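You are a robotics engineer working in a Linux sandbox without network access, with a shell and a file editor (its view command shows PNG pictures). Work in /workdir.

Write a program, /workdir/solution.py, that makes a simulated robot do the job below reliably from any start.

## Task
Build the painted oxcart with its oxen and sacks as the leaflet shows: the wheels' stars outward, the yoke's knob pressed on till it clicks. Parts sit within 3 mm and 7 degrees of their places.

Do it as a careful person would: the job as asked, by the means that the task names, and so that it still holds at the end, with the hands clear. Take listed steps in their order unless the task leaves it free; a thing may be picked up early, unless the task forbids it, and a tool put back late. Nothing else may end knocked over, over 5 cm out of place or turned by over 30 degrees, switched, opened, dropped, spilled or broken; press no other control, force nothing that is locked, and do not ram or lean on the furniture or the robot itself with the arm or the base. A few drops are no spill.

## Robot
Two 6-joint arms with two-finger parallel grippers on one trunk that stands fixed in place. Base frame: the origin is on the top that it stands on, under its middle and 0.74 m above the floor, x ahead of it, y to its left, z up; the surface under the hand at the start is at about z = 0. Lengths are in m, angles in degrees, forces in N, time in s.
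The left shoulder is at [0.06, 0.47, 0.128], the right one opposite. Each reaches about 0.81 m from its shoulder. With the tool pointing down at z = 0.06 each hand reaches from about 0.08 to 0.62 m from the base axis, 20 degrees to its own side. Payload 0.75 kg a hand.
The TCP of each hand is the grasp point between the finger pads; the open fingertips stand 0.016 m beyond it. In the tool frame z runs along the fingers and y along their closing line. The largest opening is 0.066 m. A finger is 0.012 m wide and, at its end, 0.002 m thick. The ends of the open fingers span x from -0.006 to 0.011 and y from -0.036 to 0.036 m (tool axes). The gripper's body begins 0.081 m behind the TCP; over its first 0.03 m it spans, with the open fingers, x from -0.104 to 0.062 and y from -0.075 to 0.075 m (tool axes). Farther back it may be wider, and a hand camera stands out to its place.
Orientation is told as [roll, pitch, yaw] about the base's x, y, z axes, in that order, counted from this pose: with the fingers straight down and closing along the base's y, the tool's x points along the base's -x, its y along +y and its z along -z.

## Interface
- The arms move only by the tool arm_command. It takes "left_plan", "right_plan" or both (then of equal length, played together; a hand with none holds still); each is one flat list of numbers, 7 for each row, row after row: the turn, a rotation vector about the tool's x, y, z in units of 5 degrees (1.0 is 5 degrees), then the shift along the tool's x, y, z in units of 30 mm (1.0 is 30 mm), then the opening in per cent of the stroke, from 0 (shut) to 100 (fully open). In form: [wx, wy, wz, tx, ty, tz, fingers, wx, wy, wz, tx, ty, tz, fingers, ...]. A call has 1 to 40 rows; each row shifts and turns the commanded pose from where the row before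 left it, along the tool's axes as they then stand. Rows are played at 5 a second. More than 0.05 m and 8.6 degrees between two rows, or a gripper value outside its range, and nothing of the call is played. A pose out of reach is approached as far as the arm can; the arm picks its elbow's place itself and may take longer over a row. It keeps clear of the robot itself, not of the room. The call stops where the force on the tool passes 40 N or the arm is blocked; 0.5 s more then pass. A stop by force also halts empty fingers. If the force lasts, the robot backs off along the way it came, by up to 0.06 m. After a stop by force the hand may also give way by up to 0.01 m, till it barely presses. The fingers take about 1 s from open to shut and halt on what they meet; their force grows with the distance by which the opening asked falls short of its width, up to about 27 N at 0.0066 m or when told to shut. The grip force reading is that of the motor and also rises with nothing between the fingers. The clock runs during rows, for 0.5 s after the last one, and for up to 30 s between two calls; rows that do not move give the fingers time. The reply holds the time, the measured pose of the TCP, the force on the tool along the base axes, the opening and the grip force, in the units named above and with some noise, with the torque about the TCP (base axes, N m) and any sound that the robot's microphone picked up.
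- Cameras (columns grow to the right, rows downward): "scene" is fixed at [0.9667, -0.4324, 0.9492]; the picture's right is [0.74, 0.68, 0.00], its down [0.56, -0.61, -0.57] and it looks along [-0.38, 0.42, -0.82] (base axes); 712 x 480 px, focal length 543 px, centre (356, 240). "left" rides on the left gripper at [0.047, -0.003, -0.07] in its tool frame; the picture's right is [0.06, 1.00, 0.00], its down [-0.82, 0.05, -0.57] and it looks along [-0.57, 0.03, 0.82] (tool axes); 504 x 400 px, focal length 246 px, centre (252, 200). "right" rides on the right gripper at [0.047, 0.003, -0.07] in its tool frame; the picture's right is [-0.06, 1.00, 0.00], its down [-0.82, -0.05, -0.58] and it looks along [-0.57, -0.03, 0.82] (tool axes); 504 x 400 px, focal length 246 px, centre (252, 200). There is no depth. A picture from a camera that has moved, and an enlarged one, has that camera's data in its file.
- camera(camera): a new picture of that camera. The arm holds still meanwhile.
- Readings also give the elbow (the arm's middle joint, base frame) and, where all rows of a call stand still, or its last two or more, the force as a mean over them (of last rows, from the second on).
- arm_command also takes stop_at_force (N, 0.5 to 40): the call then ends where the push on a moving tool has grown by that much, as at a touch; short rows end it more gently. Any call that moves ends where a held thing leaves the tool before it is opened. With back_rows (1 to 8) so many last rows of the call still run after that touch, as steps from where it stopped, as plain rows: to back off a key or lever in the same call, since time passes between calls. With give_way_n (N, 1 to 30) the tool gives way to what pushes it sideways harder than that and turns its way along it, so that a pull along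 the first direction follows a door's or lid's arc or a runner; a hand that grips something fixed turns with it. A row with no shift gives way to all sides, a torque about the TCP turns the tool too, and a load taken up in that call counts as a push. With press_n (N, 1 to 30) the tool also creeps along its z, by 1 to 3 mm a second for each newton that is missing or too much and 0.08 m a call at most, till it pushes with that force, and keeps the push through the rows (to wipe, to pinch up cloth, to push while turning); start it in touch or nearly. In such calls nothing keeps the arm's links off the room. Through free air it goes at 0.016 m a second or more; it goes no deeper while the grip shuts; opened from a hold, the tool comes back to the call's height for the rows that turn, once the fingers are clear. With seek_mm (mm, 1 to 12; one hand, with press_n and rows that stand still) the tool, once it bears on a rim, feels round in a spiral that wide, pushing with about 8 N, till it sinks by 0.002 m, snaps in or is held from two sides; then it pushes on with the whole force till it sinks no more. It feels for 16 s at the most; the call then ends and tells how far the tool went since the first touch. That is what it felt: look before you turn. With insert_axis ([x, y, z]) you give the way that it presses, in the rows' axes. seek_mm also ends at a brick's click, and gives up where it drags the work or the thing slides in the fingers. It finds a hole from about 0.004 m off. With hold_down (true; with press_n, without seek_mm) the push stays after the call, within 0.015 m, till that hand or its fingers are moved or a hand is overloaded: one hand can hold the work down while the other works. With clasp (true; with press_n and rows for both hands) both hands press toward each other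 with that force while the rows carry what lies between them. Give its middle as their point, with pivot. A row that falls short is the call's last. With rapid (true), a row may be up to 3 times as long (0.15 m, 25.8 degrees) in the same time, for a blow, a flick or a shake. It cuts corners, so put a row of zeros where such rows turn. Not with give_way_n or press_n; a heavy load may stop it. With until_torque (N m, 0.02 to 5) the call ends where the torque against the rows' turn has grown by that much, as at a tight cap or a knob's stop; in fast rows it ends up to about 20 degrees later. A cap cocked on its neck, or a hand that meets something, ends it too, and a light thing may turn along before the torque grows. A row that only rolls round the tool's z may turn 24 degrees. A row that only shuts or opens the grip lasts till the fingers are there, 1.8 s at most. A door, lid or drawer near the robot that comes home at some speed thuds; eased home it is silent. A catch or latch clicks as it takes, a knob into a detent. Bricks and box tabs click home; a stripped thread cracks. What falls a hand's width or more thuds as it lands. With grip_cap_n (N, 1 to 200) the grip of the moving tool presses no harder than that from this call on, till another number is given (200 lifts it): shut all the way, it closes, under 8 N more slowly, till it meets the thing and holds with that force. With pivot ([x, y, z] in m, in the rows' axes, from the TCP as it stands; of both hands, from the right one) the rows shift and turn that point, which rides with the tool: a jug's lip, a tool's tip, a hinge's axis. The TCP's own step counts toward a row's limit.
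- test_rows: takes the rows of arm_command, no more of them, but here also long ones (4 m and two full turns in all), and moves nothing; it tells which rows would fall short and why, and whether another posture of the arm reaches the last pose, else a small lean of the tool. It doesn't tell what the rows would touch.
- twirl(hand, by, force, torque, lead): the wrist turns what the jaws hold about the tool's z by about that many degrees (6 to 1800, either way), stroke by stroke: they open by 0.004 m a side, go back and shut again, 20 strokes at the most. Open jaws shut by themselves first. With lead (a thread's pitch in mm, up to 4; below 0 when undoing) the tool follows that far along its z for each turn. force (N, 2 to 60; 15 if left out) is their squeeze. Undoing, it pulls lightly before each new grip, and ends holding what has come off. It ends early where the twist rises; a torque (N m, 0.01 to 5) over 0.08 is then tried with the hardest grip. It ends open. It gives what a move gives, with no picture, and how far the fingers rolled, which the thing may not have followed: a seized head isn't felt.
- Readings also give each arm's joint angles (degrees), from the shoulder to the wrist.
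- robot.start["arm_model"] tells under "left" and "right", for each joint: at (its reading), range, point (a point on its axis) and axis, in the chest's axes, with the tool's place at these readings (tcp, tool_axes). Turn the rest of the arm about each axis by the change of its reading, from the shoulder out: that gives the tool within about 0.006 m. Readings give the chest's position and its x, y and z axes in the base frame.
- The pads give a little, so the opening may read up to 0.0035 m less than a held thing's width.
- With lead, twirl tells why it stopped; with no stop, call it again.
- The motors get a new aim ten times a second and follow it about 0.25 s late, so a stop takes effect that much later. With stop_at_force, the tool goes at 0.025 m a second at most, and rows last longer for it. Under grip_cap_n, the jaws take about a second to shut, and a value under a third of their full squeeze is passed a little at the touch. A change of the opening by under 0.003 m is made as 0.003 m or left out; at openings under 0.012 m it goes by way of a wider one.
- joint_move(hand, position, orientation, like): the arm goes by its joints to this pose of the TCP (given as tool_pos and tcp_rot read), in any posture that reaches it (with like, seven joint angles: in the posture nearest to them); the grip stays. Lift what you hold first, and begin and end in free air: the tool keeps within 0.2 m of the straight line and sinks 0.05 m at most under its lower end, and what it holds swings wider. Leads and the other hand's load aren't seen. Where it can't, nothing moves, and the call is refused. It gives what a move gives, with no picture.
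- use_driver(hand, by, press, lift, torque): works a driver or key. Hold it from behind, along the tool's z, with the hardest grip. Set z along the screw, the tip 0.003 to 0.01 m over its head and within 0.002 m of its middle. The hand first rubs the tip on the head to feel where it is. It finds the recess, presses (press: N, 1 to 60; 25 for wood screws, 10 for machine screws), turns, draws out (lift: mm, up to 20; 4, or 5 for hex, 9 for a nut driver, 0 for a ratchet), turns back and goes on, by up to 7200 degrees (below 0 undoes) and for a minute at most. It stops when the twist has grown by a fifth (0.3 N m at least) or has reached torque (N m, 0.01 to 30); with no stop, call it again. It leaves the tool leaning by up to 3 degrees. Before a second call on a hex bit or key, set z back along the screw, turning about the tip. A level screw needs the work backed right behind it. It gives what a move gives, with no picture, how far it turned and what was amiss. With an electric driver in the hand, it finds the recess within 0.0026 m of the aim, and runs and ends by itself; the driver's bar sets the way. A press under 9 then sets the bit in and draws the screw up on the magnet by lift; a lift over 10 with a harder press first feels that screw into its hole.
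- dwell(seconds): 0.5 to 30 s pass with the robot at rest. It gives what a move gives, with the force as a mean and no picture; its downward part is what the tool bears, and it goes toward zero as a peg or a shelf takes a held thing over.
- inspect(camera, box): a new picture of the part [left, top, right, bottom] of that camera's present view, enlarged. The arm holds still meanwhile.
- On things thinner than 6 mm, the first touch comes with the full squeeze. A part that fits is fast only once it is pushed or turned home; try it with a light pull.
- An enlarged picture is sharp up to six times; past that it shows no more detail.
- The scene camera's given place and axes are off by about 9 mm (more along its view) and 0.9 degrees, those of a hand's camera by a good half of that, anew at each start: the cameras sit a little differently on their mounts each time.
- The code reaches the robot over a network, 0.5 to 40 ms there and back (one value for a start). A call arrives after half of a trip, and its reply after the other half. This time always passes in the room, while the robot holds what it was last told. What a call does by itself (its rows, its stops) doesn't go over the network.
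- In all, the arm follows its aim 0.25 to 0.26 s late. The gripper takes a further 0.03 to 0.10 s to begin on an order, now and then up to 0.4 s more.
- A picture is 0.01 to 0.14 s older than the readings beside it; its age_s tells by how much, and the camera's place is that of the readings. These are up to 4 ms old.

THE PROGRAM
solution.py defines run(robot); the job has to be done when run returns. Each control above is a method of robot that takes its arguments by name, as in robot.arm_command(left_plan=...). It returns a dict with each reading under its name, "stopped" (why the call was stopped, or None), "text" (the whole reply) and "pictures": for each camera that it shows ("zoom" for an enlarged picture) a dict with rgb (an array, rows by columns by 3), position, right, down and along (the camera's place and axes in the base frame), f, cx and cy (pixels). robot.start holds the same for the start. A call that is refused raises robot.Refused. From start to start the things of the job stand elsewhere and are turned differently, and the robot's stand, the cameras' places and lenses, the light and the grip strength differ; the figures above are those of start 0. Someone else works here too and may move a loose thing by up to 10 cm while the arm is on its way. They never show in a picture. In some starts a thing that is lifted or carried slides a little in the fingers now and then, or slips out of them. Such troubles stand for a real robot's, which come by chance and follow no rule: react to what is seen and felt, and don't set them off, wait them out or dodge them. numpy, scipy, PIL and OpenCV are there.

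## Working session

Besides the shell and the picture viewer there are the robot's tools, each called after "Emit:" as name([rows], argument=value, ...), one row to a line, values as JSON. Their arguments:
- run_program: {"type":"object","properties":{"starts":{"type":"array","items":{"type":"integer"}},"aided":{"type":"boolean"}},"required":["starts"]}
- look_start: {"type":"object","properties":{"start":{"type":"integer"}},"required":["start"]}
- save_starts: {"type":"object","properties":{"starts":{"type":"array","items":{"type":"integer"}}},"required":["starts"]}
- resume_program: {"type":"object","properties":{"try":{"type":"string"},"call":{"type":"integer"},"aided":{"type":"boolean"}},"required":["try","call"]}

Start 0 reads:
t: 0.0
left_tool_pos: [0.3188, 0.1538, 0.2731]
left_tcp_rot: [0.4, 0.4, 0.0]
left_wrist_force: [-0.2, 0.1, 0.2]
left_torque: [0.0, 0.02, -0.01]
left_width: 0.066
left_grip_force: 0.0
left_joint angles: [50.7, 11.3, 0.0, 66.7, 0.1, 102.6, 50.6]
left_elbow: [0.134, 0.379, 0.4111]
right_tool_pos: [0.3304, -0.1278, 0.2324]
right_tcp_rot: [-0.8, 0.6, 0.1]
right_wrist_force: [0.2, -0.2, 0.3]
right_torque: [-0.03, -0.02, -0.01]
right_width: 0.066
right_grip_force: 0.1
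right_joint angles: [51.7, 16.3, 0.0, 67.4, 0.0, 97.3, 51.6]
right_elbow: [0.1481, -0.3589, 0.3989]
chest position: [0.0001, -0.0, 0.1282]
chest axes: [[1.0, 0.0, 0.0], [0.0, 1.0, 0.0], [0.0, 0.0, 1.0]]
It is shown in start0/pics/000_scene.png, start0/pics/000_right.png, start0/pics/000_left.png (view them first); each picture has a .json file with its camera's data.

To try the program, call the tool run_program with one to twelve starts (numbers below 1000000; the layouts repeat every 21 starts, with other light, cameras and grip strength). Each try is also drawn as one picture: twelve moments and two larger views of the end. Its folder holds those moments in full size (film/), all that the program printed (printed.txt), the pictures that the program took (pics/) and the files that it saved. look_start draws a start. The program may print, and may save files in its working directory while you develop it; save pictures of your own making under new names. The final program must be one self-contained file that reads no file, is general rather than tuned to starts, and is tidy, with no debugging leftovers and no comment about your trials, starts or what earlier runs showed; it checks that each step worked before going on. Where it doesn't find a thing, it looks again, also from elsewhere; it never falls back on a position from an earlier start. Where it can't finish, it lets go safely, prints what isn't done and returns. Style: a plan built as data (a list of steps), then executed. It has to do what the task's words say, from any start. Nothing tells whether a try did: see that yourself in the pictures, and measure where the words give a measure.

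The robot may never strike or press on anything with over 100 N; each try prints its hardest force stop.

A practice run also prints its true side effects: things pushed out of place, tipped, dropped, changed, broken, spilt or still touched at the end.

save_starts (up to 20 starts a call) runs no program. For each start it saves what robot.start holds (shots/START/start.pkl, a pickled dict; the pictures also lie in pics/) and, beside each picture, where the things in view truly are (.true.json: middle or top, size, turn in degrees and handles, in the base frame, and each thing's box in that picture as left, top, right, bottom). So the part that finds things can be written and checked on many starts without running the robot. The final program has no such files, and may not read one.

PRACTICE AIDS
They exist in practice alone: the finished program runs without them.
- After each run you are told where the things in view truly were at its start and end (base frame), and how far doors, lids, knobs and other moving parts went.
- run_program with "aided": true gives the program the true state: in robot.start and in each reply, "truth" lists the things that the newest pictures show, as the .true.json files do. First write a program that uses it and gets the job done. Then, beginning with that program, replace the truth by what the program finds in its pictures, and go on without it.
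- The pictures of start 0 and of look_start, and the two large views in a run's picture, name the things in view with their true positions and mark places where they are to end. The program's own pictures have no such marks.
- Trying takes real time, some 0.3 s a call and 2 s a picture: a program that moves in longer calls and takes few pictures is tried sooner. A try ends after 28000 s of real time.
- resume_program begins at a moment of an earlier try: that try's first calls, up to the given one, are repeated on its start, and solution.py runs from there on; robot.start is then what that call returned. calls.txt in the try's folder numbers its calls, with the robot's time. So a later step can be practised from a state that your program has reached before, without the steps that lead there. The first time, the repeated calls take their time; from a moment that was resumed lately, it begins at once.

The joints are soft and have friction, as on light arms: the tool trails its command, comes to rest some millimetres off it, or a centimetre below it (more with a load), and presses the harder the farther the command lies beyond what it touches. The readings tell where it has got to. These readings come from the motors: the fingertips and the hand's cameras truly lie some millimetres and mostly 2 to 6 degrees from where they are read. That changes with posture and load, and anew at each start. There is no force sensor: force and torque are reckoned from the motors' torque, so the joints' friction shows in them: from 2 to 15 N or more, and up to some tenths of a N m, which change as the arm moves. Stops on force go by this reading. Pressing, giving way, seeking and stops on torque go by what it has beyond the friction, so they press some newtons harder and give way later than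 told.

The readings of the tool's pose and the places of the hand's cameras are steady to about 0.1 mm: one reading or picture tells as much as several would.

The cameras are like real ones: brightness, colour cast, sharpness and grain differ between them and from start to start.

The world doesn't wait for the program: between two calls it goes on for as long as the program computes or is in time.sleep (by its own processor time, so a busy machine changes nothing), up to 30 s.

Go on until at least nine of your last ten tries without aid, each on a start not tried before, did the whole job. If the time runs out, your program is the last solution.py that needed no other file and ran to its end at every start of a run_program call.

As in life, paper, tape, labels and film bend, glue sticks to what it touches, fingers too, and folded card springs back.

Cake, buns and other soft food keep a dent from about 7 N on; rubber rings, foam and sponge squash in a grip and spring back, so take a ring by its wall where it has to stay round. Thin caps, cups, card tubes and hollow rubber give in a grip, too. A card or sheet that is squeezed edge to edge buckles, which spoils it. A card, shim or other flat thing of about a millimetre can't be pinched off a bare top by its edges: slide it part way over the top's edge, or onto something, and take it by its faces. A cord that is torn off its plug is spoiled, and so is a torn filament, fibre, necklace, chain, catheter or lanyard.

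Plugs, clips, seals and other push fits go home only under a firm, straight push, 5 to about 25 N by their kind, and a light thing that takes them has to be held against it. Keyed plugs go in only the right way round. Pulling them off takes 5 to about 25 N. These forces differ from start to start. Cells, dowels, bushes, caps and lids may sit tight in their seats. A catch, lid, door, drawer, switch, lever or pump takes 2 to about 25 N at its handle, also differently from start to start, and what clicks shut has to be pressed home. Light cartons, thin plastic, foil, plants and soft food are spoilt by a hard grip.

```bash
cd /workdir && ls -laR . | head -50 && cat start0/pics/*.json; nproc; python3 -c "import cv2,scipy,numpy;print(cv2.__version__,scipy.__version__,numpy.__version__)"
```

```text
.:
total 16
drwxr-xr-x  4 agent agent 4096 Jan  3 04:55 .
drwxr-xr-x 22 root  root  4096 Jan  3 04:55 ..
drwxr-xr-x  2 agent agent 4096 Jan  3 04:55 pics
drwxr-xr-x  3 agent agent 4096 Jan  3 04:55 start0

./pics:
total 8
drwxr-xr-x 2 agent agent 4096 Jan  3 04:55 .
drwxr-xr-x 4 agent agent 4096 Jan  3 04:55 ..

./start0:
total 12
drwxr-xr-x 3 agent agent 4096 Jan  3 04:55 .
drwxr-xr-x 4 agent agent 4096 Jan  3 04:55 ..
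drwxr-xr-x 2 agent agent 4096 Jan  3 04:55 pics

./start0/pics:
total 1140
drwxr-xr-x 2 agent agent   4096 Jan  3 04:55 .
drwxr-xr-x 3 agent agent   4096 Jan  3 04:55 ..
-rw-r--r-- 1 agent agent    196 Jan  1  1970 000_left.json
-rw-r--r-- 1 agent agent 285651 Jan  1  1970 000_left.png
-rw-r--r-- 1 agent agent    200 Jan  1  1970 000_right.json
-rw-r--r-- 1 agent agent 329934 Jan  1  1970 000_right.png
-rw-r--r-- 1 agent agent    198 Jan  1  1970 000_scene.json
-rw-r--r-- 1 agent agent 526698 Jan  1  1970 000_scene.png
{"position": [0.2713, 0.1515, 0.3432], "right": [-0.059, 0.9982, 0.0083], "down": [0.8209, 0.0438, 0.5694], "along": [0.568, 0.0403, -0.8221], "f": 246.5, "cx": 252.0, "cy": 200.0, "age_s": 0.124}{"position": [0.283, -0.1247, 0.3035], "right": [0.0597, 0.9981, -0.0138], "down": [0.8225, -0.0413, 0.5673], "along": [0.5656, -0.0451, -0.8234], "f": 246.5, "cx": 252.0, "cy": 200.0, "age_s": 0.126}{"position": [0.9667, -0.4324, 0.9492], "right": [0.7365, 0.6765, 0.0], "down": [0.5568, -0.6062, -0.5679], "along": [-0.3842, 0.4182, -0.8231], "f": 543.0, "cx": 356.0, "cy": 240.0, "age_s": 0.109}2
4.12.0 1.16.1 2.3.5
```

View /workdir/start0/pics/000_scene.png

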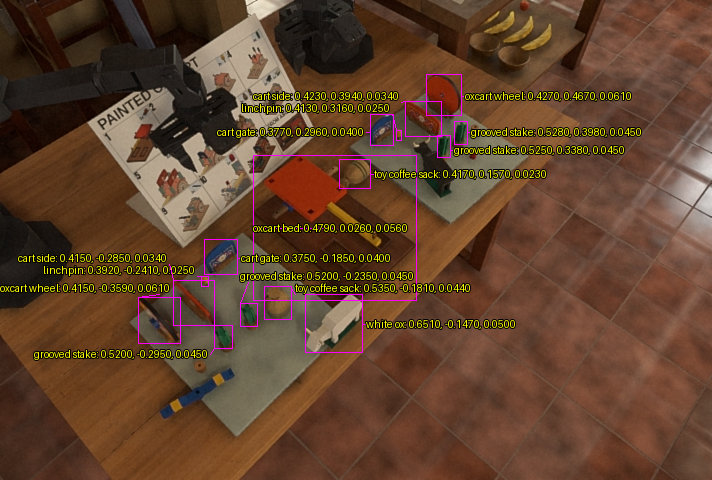

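View /workdir/start0/pics/000_right.png

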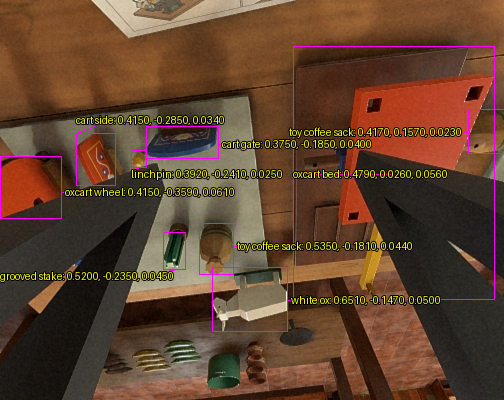

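View /workdir/start0/pics/000_left.png

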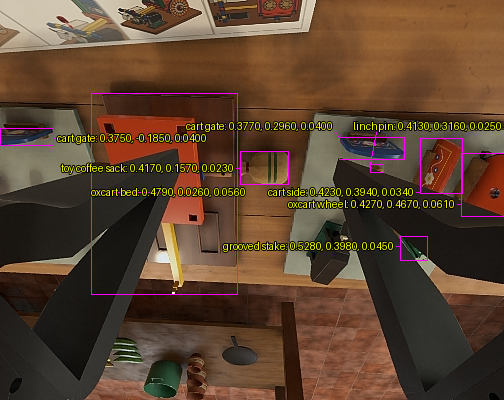

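Emit:
save_starts(starts=[0,1,2,3,4,5,6,7,8,9,10,11,12,13,14,15,16,17,18,19])

```text
shots/0: start.pkl, pics/000_scene.true.json, pics/000_right.true.json, pics/000_left.true.json
shots/1: start.pkl, pics/000_scene.true.json, pics/000_right.true.json, pics/000_left.true.json
shots/2: start.pkl, pics/000_scene.true.json, pics/000_right.true.json, pics/000_left.true.json
shots/3: start.pkl, pics/000_scene.true.json, pics/000_right.true.json, pics/000_left.true.json
shots/4: start.pkl, pics/000_scene.true.json, pics/000_right.true.json, pics/000_left.true.json
shots/5: start.pkl, pics/000_scene.true.json, pics/000_right.true.json, pics/000_left.true.json
shots/6: start.pkl, pics/000_scene.true.json, pics/000_right.true.json, pics/000_left.true.json
shots/7: start.pkl, pics/000_scene.true.json, pics/000_right.true.json, pics/000_left.true.json
shots/8: start.pkl, pics/000_scene.true.json, pics/000_right.true.json, pics/000_left.true.json
shots/9: start.pkl, pics/000_scene.true.json, pics/000_right.true.json, pics/000_left.true.json
shots/10: start.pkl, pics/000_scene.true.json, pics/000_right.true.json, pics/000_left.true.json
shots/11: start.pkl, pics/000_scene.true.json, pics/000_right.true.json, pics/000_left.true.json
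shots/12: start.pkl, pics/000_scene.true.json, pics/000_right.true.json, pics/000_left.true.json
shots/13: start.pkl, pics/000_scene.true.json, pics/000_right.true.json, pics/000_left.true.json
shots/14: start.pkl, pics/000_scene.true.json, pics/000_right.true.json, pics/000_left.true.json
shots/15: start.pkl, pics/000_scene.true.json, pics/000_right.true.json, pics/000_left.true.json
shots/16: start.pkl, pics/000_scene.true.json, pics/000_right.true.json, pics/000_left.true.json
shots/17: start.pkl, pics/000_scene.true.json, pics/000_right.true.json, pics/000_left.true.json
shots/18: start.pkl, pics/000_scene.true.json, pics/000_right.true.json, pics/000_left.true.json
shots/19: start.pkl, pics/000_scene.true.json, pics/000_right.true.json, pics/000_left.true.json
```

Emit:
look_start(start=1)

```text
t: 0.0
left_tool_pos: [0.3218, 0.1488, 0.2806]
left_tcp_rot: [0.7, 0.6, 0.0]
left_wrist_force: [-0.1, -1.0, 0.4]
left_torque: [0.01, -0.01, 0.0]
left_width: 0.066
left_grip_force: 0.0
left_joint angles: [50.8, 13.3, 0.0, 62.4, 0.1, 105.2, 50.7]
left_elbow: [0.14, 0.372, 0.406]
right_tool_pos: [0.3286, -0.1332, 0.2327]
right_tcp_rot: [-0.5, 0.4, 0.2]
right_wrist_force: [-0.1, -0.8, -1.2]
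right_torque: [0.03, -0.02, 0.0]
right_width: 0.066
right_grip_force: 0.1
right_joint angles: [51.4, 14.8, 0.0, 69.5, 0.0, 96.4, 51.2]
right_elbow: [0.144, -0.3649, 0.4031]
chest position: [-0.0001, 0.0, 0.1281]
chest axes: [[1.0, 0.0004, 0.0], [-0.0004, 1.0, 0.0], [0.0, 0.0, 1.0]]
pictures: runs/002_start1/pics/000_scene.png, runs/002_start1/pics/000_right.png, runs/002_start1/pics/000_left.png
```

```bash
cd /workdir && cat shots/0/pics/000_scene.true.json; echo; ls shots/0/pics; python3 -c "
import pickle
d=pickle.load(open('shots/0/start.pkl','rb'))
for k,v in d.items():
    if k!='pictures': print(k,':',v)
print({k:list(v.keys()) for k,v in d['pictures'].items()})
"
```

```text
{"time_s": 0.0, "things": [{"name": "oxcart bed", "centre": [0.479, 0.026, 0.056], "size": [0.18, 0.31, 0.111], "yaw": 89.0, "tilt": 0, "foot_top_z": [0.0, 0.111], "box": [253, 155, 416, 300]}, {"name": "oxcart wheel", "centre": [0.415, -0.359, 0.061], "size": [0.102, 0.102, 0.017], "yaw": -89.0, "tilt": 90, "foot_top_z": [0.01, 0.112], "box": [138, 297, 180, 343]}, {"name": "linchpin", "centre": [0.392, -0.241, 0.025], "size": [0.012, 0.012, 0.03], "yaw": 144.0, "tilt": 0, "foot_top_z": [0.01, 0.04], "box": [201, 276, 208, 286]}, {"name": "grooved stake", "centre": [0.52, -0.295, 0.045], "size": [0.016, 0.016, 0.065], "yaw": 90.0, "tilt": 0, "foot_top_z": [0.012, 0.077], "box": [214, 325, 232, 348]}, {"name": "grooved stake", "centre": [0.52, -0.235, 0.045], "size": [0.016, 0.016, 0.065], "yaw": 90.0, "tilt": 0, "foot_top_z": [0.012, 0.077], "box": [240, 303, 257, 326]}, {"name": "cart side", "centre": [0.415, -0.285, 0.034], "size": [0.107, 0.005, 0.047], "yaw": -180.0, "tilt": 0, "foot_top_z": [0.01, 0.057], "box": [173, 280, 214, 325]}, {"name": "cart gate", "centre": [0.375, -0.185, 0.04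], "size": [0.071, 0.005, 0.06], "yaw": 90.0, "tilt": 0, "foot_top_z": [0.01, 0.07], "box": [204, 239, 237, 274]}, {"name": "toy coffee sack", "centre": [0.535, -0.181, 0.044], "size": [0.047, 0.047, 0.068], "yaw": 7.0, "tilt": 0, "foot_top_z": [0.01, 0.078], "box": [264, 286, 291, 319]}, {"name": "white ox", "centre": [0.651, -0.147, 0.05], "size": [0.046, 0.124, 0.081], "yaw": 1.0, "tilt": 0, "foot_top_z": [0.01, 0.091], "box": [305, 294, 362, 352]}, {"name": "oxcart wheel", "centre": [0.427, 0.467, 0.061], "size": [0.102, 0.102, 0.017], "yaw": -91.0, "tilt": 90, "foot_top_z": [0.01, 0.112], "box": [426, 74, 461, 115]}, {"name": "linchpin", "centre": [0.413, 0.316, 0.025], "size": [0.012, 0.012, 0.03], "yaw": 91.0, "tilt": 0, "foot_top_z": [0.01, 0.04], "box": [396, 130, 401, 140]}, {"name": "grooved stake", "centre": [0.528, 0.398, 0.045], "size": [0.016, 0.016, 0.065], "yaw": 87.0, "tilt": 0, "foot_top_z": [0.012, 0.077], "box": [454, 121, 467, 144]}, {"name": "grooved stake", "centre": [0.525, 0.338, 0.045], "size": [0.016, 0.016, 0.065], "yaw": 87.0, "tilt": 0, "foot_top_z": [0.012, 0.077], "box": [437, 135, 450, 157]}, {"name": "cart side", "centre": [0.423, 0.394, 0.034], "size": [0.107, 0.005, 0.047], "yaw": 177.0, "tilt": 0, "foot_top_z": [0.01, 0.057], "box": [405, 101, 441, 136]}, {"name": "cart gate", "centre": [0.377, 0.296, 0.04], "size": [0.071, 0.005, 0.06], "yaw": 87.0, "tilt": 0, "foot_top_z": [0.01, 0.07], "box": [370, 114, 393, 145]}, {"name": "toy coffee sack", "centre": [0.417, 0.157, 0.023], "size": [0.047, 0.047, 0.068], "yaw": -178.0, "tilt": 89, "foot_top_z": [-0.009, 0.055], "box": [339, 159, 370, 188]}]}
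000_left.json
000_left.png
000_left.true.json
000_right.json
000_right.png
000_right.true.json
000_scene.json
000_scene.png
000_scene.true.json
stopped : None
text : t: 0.0
left_tool_pos: [0.3188, 0.1538, 0.2731]
left_tcp_rot: [0.4, 0.4, 0.0]
left_wrist_force: [-0.2, 0.1, 0.2]
left_torque: [0.0, 0.02, -0.01]
left_width: 0.066
left_grip_force: 0.0
left_joint angles: [50.7, 11.3, 0.0, 66.7, 0.1, 102.6, 50.6]
left_elbow: [0.134, 0.379, 0.4111]
right_tool_pos: [0.3304, -0.1278, 0.2324]
right_tcp_rot: [-0.8, 0.6, 0.1]
right_wrist_force: [0.2, -0.2, 0.3]
right_torque: [-0.03, -0.02, -0.01]
right_width: 0.066
right_grip_force: 0.1
right_joint angles: [51.7, 16.3, 0.0, 67.4, 0.0, 97.3, 51.6]
right_elbow: [0.1481, -0.3589, 0.3989]
chest position: [0.0001, -0.0, 0.1282]
chest axes: [[1.0, 0.0, 0.0], [0.0, 1.0, 0.0], [0.0, 0.0, 1.0]]
t : 0.0
left_tool_pos : [0.3188, 0.1538, 0.2731]
left_tcp_rot : [0.4, 0.4, 0.0]
left_wrist_force : [-0.2, 0.1, 0.2]
left_torque : [0.0, 0.02, -0.01]
left_width : 0.066
left_grip_force : 0.0
left_joint angles : [50.7, 11.3, 0.0, 66.7, 0.1, 102.6, 50.6]
left_elbow : [0.134, 0.379, 0.4111]
right_tool_pos : [0.3304, -0.1278, 0.2324]
right_tcp_rot : [-0.8, 0.6, 0.1]
right_wrist_force : [0.2, -0.2, 0.3]
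right_torque : [-0.03, -0.02, -0.01]
right_width : 0.066
right_grip_force : 0.1
right_joint angles : [51.7, 16.3, 0.0, 67.4, 0.0, 97.3, 51.6]
right_elbow : [0.1481, -0.3589, 0.3989]
chest position : [0.0001, -0.0, 0.1282]
chest axes : [[1.0, 0.0, 0.0], [0.0, 1.0, 0.0], [0.0, 0.0, 1.0]]
arm_model : {'left': {'at': [50.67, 11.32, 0.01, 66.68, 0.08, 102.62, 50.64], 'range': [[-175.0, 175.0], [-104.0, 70.0], [0.0, 0.0], [2.0, 178.0], [-175.0, 175.0], [-105.0, 126.0], [-175.0, 175.0]], 'point': [[0.06, 0.47, -0.048], [0.06, 0.47, 0.0], [0.06, 0.47, 0.0], [0.1343, 0.3793, 0.2825], [0.2583, 0.228, 0.3241], [0.3203, 0.1523, 0.3449], [0.3195, 0.1531, 0.2401]], 'axis': [[0.0, 0.0, -1.0], [0.7735, 0.6337, 0.0], [0.0, 0.0, 0.0], [0.7735, 0.6337, 0.0], [-0.6199, 0.7567, -0.2079], [0.7737, 0.6335, -0.0014], [0.008, -0.0076, 0.9999]], 'slides': [False, False, False, False, False, False, False], 'tcp': [0.3188, 0.1538, 0.1451], 'tool_axes': [[-1.0, 0.0001, 0.0072], [0.0001, 1.0, 0.0076], [-0.0072, 0.0076, -0.9999]]}, 'right': {'at': [51.67, 16.27, 0.0, 67.44, 0.01, 97.26, 51.57], 'range': [[-175.0, 175.0], [-104.0, 70.0], [0.0, 0.0], [2.0, 178.0], [-175.0, 175.0], [-105.0, 126.0], [-175.0, 175.0]], 'point': [[0.06, -0.47, -0.048], [0.06, -0.47, 0.0], [0.06, -0.47, 0.0], [0.1476, -0.3592, 0.2713], [0.2709, -0.2033, 0.2932], [0.3325, -0.1253, 0.3042], [0.3314, -0.1267, 0.1995]], 'axis': [[0.0, 0.0, 1.0], [-0.7845, 0.6202, 0.0], [0.0, 0.0, 0.0], [-0.7845, 0.6202, 0.0], [0.6164, 0.7798, 0.1096], [-0.7845, 0.6201, 0.0002], [-0.0106, -0.0132, -0.9999]], 'slides': [False, False, False, False, False, False, False], 'tcp': [0.3305, -0.1279, 0.1045], 'tool_axes': [[-1.0, -0.001, 0.0099], [-0.0011, 0.9999, -0.0132], [-0.0098, -0.0132, -0.9999]]}}
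{'scene': ['position', 'right', 'down', 'along', 'f', 'cx', 'cy', 'age_s', 'rgb'], 'right': ['position', 'right', 'down', 'along', 'f', 'cx', 'cy', 'age_s', 'rgb'], 'left': ['position', 'right', 'down', 'along', 'f', 'cx', 'cy', 'age_s', 'rgb']}
```

View /workdir/runs/002_start1/pics/000_scene.png

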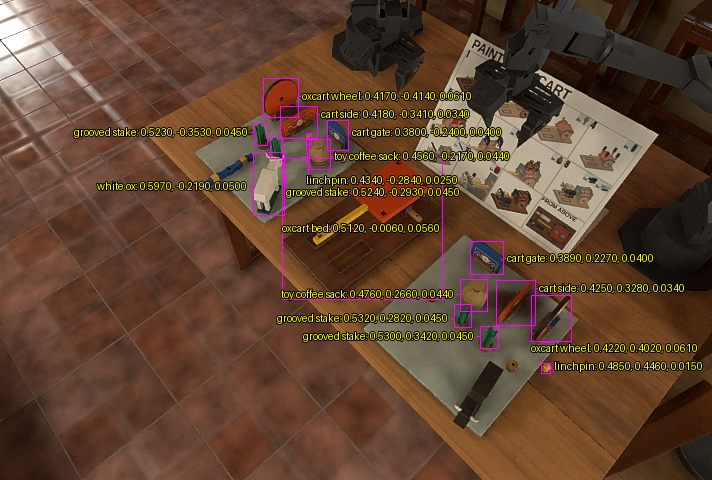

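```bash
cd /workdir && mkdir -p tmp && cat > tools_sheet.py <<'E'
import pickle,cv2,numpy as np,json
for k in range(0,20,4):
    ims=[]
    for s in range(k,k+4):
        d=pickle.load(open(f'shots/{s}/start.pkl','rb'))
        im=d['pictures']['scene']['rgb'][:,:,::-1].copy()
        cv2.putText(im,str(s),(10,30),0,1,(255,255,255),2)
        ims.append(im)
    cv2.imwrite(f'tmp/sheet{k//4}.png',np.vstack([np.hstack(ims[:2]),np.hstack(ims[2:])]))
for s in range(20):
    d=pickle.load(open(f'shots/{s}/start.pkl','rb'))
    p=d['pictures']['scene']
    print('==',s,np.round(p['position'],2),np.round(p['along'],2),p['f'],p['rgb'].shape,d['pictures']['left']['f'],d['left_tool_pos'],d['right_tool_pos'],d['chest position'])
    seen={}
    for c in ('scene','left','right'):
        for t in json.load(open(f'shots/{s}/pics/000_{c}.true.json'))['things']:
            seen[(t['name'],tuple(t['centre']))]=t
    if s<3:
      for k in sorted(seen):
        t=seen[k];print('   ',t['name'],t['centre'],t['size'],t['yaw'],t['tilt'],t['foot_top_z'],{a:b for a,b in t.items() if a not in('name','centre','size','yaw','tilt','foot_top_z','box')})
    else: print(sorted(set(k[0] for k in seen)))
E
python3 tools_sheet.py
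```

```text
== 0 [ 0.97 -0.43  0.95] [-0.38  0.42 -0.82] 543.0 (480, 712, 3) 246.5 [0.3188, 0.1538, 0.2731] [0.3304, -0.1278, 0.2324] [0.0001, -0.0, 0.1282]
    cart gate [0.375, -0.185, 0.04] [0.071, 0.005, 0.06] 90.0 0 [0.01, 0.07] {}
    cart gate [0.377, 0.296, 0.04] [0.071, 0.005, 0.06] 87.0 0 [0.01, 0.07] {}
    cart side [0.415, -0.285, 0.034] [0.107, 0.005, 0.047] -180.0 0 [0.01, 0.057] {}
    cart side [0.423, 0.394, 0.034] [0.107, 0.005, 0.047] 177.0 0 [0.01, 0.057] {}
    grooved stake [0.52, -0.295, 0.045] [0.016, 0.016, 0.065] 90.0 0 [0.012, 0.077] {}
    grooved stake [0.52, -0.235, 0.045] [0.016, 0.016, 0.065] 90.0 0 [0.012, 0.077] {}
    grooved stake [0.525, 0.338, 0.045] [0.016, 0.016, 0.065] 87.0 0 [0.012, 0.077] {}
    grooved stake [0.528, 0.398, 0.045] [0.016, 0.016, 0.065] 87.0 0 [0.012, 0.077] {}
    linchpin [0.392, -0.241, 0.025] [0.012, 0.012, 0.03] 144.0 0 [0.01, 0.04] {}
    linchpin [0.413, 0.316, 0.025] [0.012, 0.012, 0.03] 91.0 0 [0.01, 0.04] {}
    oxcart bed [0.479, 0.026, 0.056] [0.18, 0.31, 0.111] 89.0 0 [0.0, 0.111] {}
    oxcart wheel [0.415, -0.359, 0.061] [0.102, 0.102, 0.017] -89.0 90 [0.01, 0.112] {}
    oxcart wheel [0.427, 0.467, 0.061] [0.102, 0.102, 0.017] -91.0 90 [0.01, 0.112] {}
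    toy coffee sack [0.417, 0.157, 0.023] [0.047, 0.047, 0.068] -178.0 89 [-0.009, 0.055] {}
    toy coffee sack [0.535, -0.181, 0.044] [0.047, 0.047, 0.068] 7.0 0 [0.01, 0.078] {}
    white ox [0.651, -0.147, 0.05] [0.046, 0.124, 0.081] 1.0 0 [0.01, 0.091] {}
== 1 [0.95 0.45 0.9 ] [-0.38 -0.41 -0.83] 508.7 (480, 712, 3) 246.5 [0.3218, 0.1488, 0.2806] [0.3286, -0.1332, 0.2327] [-0.0001, 0.0, 0.1281]
    cart gate [0.38, -0.24, 0.04] [0.071, 0.005, 0.06] 89.0 0 [0.01, 0.07] {}
    cart gate [0.389, 0.227, 0.04] [0.071, 0.005, 0.06] 92.0 0 [0.01, 0.07] {}
    cart side [0.418, -0.341, 0.034] [0.107, 0.005, 0.047] 179.0 0 [0.01, 0.057] {}
    cart side [0.425, 0.328, 0.034] [0.107, 0.005, 0.047] -178.0 0 [0.01, 0.057] {}
    grooved stake [0.523, -0.353, 0.045] [0.016, 0.016, 0.065] 89.0 0 [0.012, 0.077] {}
    grooved stake [0.524, -0.293, 0.045] [0.016, 0.016, 0.065] 89.0 0 [0.012, 0.077] {}
    grooved stake [0.53, 0.342, 0.045] [0.016, 0.016, 0.065] 92.0 0 [0.012, 0.077] {}
    grooved stake [0.532, 0.282, 0.045] [0.016, 0.016, 0.065] 92.0 0 [0.012, 0.077] {}
    linchpin [0.434, -0.284, 0.025] [0.012, 0.012, 0.03] 4.0 0 [0.01, 0.04] {}
    linchpin [0.485, 0.446, 0.015] [0.012, 0.012, 0.03] -55.0 0 [0.0, 0.03] {}
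    oxcart bed [0.512, -0.006, 0.056] [0.18, 0.31, 0.111] 88.0 0 [0.0, 0.111] {}
    oxcart wheel [0.417, -0.414, 0.061] [0.102, 0.102, 0.017] -92.0 90 [0.01, 0.112] {}
    oxcart wheel [0.422, 0.402, 0.061] [0.102, 0.102, 0.017] -87.0 90 [0.01, 0.112] {}
    toy coffee sack [0.456, -0.217, 0.044] [0.047, 0.047, 0.068] -159.0 0 [0.01, 0.078] {}
    toy coffee sack [0.476, 0.266, 0.044] [0.047, 0.047, 0.068] 65.0 0 [0.01, 0.078] {}
    white ox [0.597, -0.219, 0.05] [0.046, 0.124, 0.081] -57.0 0 [0.01, 0.091] {}
== 2 [0.96 0.74 1.26] [-0.28 -0.52 -0.81] 659.4 (480, 712, 3) 246.5 [0.3123, 0.1675, 0.2337] [0.3167, -0.1589, 0.2334] [-0.0, 0.0002, 0.1279]
    cart gate [0.375, -0.232, 0.04] [0.071, 0.005, 0.06] 83.0 0 [0.01, 0.07] {}
    cart gate [0.381, 0.235, 0.04] [0.071, 0.005, 0.06] 92.0 0 [0.01, 0.07] {}
    cart side [0.403, -0.336, 0.034] [0.107, 0.005, 0.047] 173.0 0 [0.01, 0.057] {}
    cart side [0.418, 0.336, 0.034] [0.107, 0.005, 0.047] -178.0 0 [0.01, 0.057] {}
    grooved stake [0.506, -0.358, 0.045] [0.016, 0.016, 0.065] 83.0 0 [0.012, 0.077] {}
    grooved stake [0.513, -0.299, 0.045] [0.016, 0.016, 0.065] 83.0 0 [0.012, 0.077] {}
    grooved stake [0.523, 0.35, 0.045] [0.016, 0.016, 0.065] 92.0 0 [0.012, 0.077] {}
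    grooved stake [0.525, 0.29, 0.045] [0.016, 0.016, 0.065] 92.0 0 [0.012, 0.077] {}
    linchpin [0.486, 0.154, 0.015] [0.012, 0.012, 0.03] 167.0 0 [0.0, 0.03] {}
    linchpin [0.546, -0.366, 0.025] [0.012, 0.012, 0.03] -16.0 0 [0.01, 0.04] {}
    oxcart bed [0.494, 0.015, 0.056] [0.18, 0.31, 0.111] 87.0 0 [0.0, 0.111] {}
    oxcart wheel [0.395, -0.409, 0.061] [0.102, 0.102, 0.017] -96.0 90 [0.01, 0.112] {}
    oxcart wheel [0.416, 0.41, 0.061] [0.102, 0.102, 0.017] -90.0 90 [0.01, 0.112] {}
    toy coffee sack [0.502, -0.191, 0.044] [0.047, 0.047, 0.068] 8.0 0 [0.01, 0.078] {}
    toy coffee sack [0.655, 0.294, 0.044] [0.047, 0.047, 0.068] 142.0 0 [0.01, 0.078] {}
    white ox [0.646, -0.209, 0.05] [0.046, 0.124, 0.081] 176.0 0 [0.01, 0.091] {}
== 3 [0.92 0.5  0.86] [-0.39 -0.47 -0.79] 523.8 (480, 712, 3) 246.5 [0.3401, 0.1015, 0.2331] [0.3271, -0.1363, 0.2327] [-0.0, 0.0001, 0.1281]
['cart gate', 'cart side', 'grooved stake', 'linchpin', 'oxcart bed', 'oxcart wheel', 'toy coffee sack', 'white ox']
== 4 [ 0.83 -0.63  0.78] [-0.31  0.61 -0.73] 463.8 (480, 712, 3) 246.5 [0.303, 0.1847, 0.2898] [0.2828, -0.066, 0.2681] [-0.0, 0.0, 0.1282]
['cart gate', 'cart side', 'grooved stake', 'linchpin', 'oxcart bed', 'oxcart wheel', 'toy coffee sack', 'white ox']
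== 5 [0.86 0.49 0.88] [-0.34 -0.46 -0.82] 490.3 (480, 712, 3) 246.5 [0.3302, 0.1289, 0.234] [0.3211, -0.1499, 0.2341] [0.0001, -0.0, 0.1281]
['cart gate', 'cart side', 'grooved stake', 'linchpin', 'oxcart bed', 'oxcart wheel', 'toy coffee sack', 'white ox']
== 6 [1.06 0.57 0.69] [-0.53 -0.55 -0.64] 545.7 (480, 712, 3) 246.5 [0.3236, 0.1442, 0.2332] [0.3296, -0.1305, 0.2325] [0.0002, 0.0001, 0.1279]
['cart gate', 'cart side', 'grooved stake', 'linchpin', 'oxcart bed', 'oxcart wheel', 'toy coffee sack', 'white ox']
== 7 [0.73 0.52 0.92] [-0.17 -0.51 -0.84] 474.8 (480, 712, 3) 246.5 [0.3336, 0.1191, 0.2324] [0.2666, -0.114, 0.2841] [0.0003, 0.0, 0.1279]
['cart gate', 'cart side', 'grooved stake', 'linchpin', 'oxcart bed', 'oxcart wheel', 'toy coffee sack', 'white ox']
== 8 [0.88 0.62 0.89] [-0.38 -0.51 -0.77] 563.8 (480, 712, 3) 246.5 [0.3763, 0.2364, 0.2347] [0.3473, -0.0717, 0.2324] [0.0001, 0.0003, 0.1279]
['black ox', 'cart gate', 'cart side', 'grooved stake', 'linchpin', 'oxcart bed', 'oxcart wheel', 'toy coffee sack', 'white ox']
== 9 [1.01 0.56 0.8 ] [-0.42 -0.55 -0.73] 531.2 (480, 712, 3) 246.5 [0.32, 0.1533, 0.2333] [0.3193, -0.1546, 0.2865] [0.0001, 0.0002, 0.1279]
['cart gate', 'cart side', 'grooved stake', 'linchpin', 'oxcart bed', 'oxcart wheel', 'toy coffee sack', 'white ox']
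== 10 [1.2  0.87 0.85] [-0.5  -0.65 -0.57] 659.4 (480, 712, 3) 246.5 [0.3362, 0.1134, 0.2698] [0.3137, -0.1653, 0.2789] [-0.0001, -0.0, 0.128]
['cart gate', 'cart side', 'grooved stake', 'linchpin', 'oxcart bed', 'oxcart wheel', 'toy coffee sack', 'white ox']
== 11 [1.14 0.57 0.86] [-0.53 -0.48 -0.7 ] 600.4 (480, 712, 3) 246.5 [0.3335, 0.2524, 0.2338] [0.3959, -0.4705, 0.2322] [-0.0, 0.0, 0.1278]
['cart gate', 'cart side', 'grooved stake', 'linchpin', 'oxcart bed', 'oxcart wheel', 'toy coffee sack', 'white ox']
== 12 [ 1.02 -0.57  0.67] [-0.5   0.59 -0.63] 514.7 (480, 712, 3) 246.5 [0.3165, 0.1599, 0.2338] [0.3393, -0.1015, 0.232] [-0.0, 0.0001, 0.1279]
['cart gate', 'cart side', 'grooved stake', 'linchpin', 'oxcart bed', 'oxcart wheel', 'toy coffee sack', 'white ox']
== 13 [1.31 0.51 0.74] [-0.69 -0.45 -0.57] 624.0 (480, 712, 3) 246.5 [0.3301, 0.1294, 0.2331] [0.3444, -0.699, 0.2235] [0.0, -0.0, 0.1279]
['cart gate', 'cart side', 'grooved stake', 'linchpin', 'oxcart bed', 'oxcart wheel', 'toy coffee sack', 'white ox']
== 14 [0.89 0.52 0.84] [-0.39 -0.52 -0.76] 564.3 (480, 712, 3) 246.5 [0.3149, 0.162, 0.2339] [0.3389, -0.1033, 0.233] [-0.0001, 0.0001, 0.1281]
['cart gate', 'cart side', 'grooved stake', 'linchpin', 'oxcart bed', 'oxcart wheel', 'toy coffee sack', 'white ox']
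== 15 [ 0.81 -0.54  1.04] [-0.26  0.49 -0.83] 403.8 (480, 712, 3) 246.5 [0.3139, 0.7311, 0.2233] [0.337, -0.1076, 0.2328] [-0.0, -0.0, 0.1281]
['black ox', 'cart gate', 'cart side', 'grooved stake', 'ox yoke', 'oxcart bed', 'oxcart wheel', 'toy coffee sack', 'white ox']
== 16 [ 0.98 -0.43  1.  ] [-0.41  0.43 -0.8 ] 480.1 (480, 712, 3) 246.5 [0.3298, 0.7148, 0.221] [0.314, -0.1649, 0.2669] [-0.0001, -0.0001, 0.1278]
['cart gate', 'cart side', 'grooved stake', 'linchpin', 'oxcart bed', 'oxcart wheel', 'toy coffee sack', 'white ox']
== 17 [0.99 0.52 0.84] [-0.41 -0.48 -0.77] 501.9 (480, 712, 3) 246.5 [0.3251, 0.1409, 0.2551] [0.3322, -0.1225, 0.2328] [-0.0, -0.0, 0.1281]
['cart gate', 'cart side', 'grooved stake', 'linchpin', 'oxcart bed', 'oxcart wheel', 'toy coffee sack', 'white ox']
== 18 [ 1.04 -0.79  0.46] [-0.55  0.74 -0.39] 588.6 (480, 712, 3) 246.5 [0.3245, 0.1436, 0.2582] [0.3342, -0.1172, 0.2326] [-0.0, -0.0001, 0.128]
['cart gate', 'cart side', 'grooved stake', 'linchpin', 'oxcart bed', 'oxcart wheel', 'toy coffee sack', 'white ox']
== 19 [ 1.07 -0.25  0.94] [-0.47  0.3  -0.83] 501.0 (480, 712, 3) 246.5 [0.2908, 0.2028, 0.3043] [0.3444, -0.0845, 0.2326] [-0.0, -0.0, 0.1278]
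['cart gate', 'cart side', 'grooved stake', 'linchpin', 'oxcart bed', 'oxcart wheel', 'toy coffee sack', 'white ox']
```

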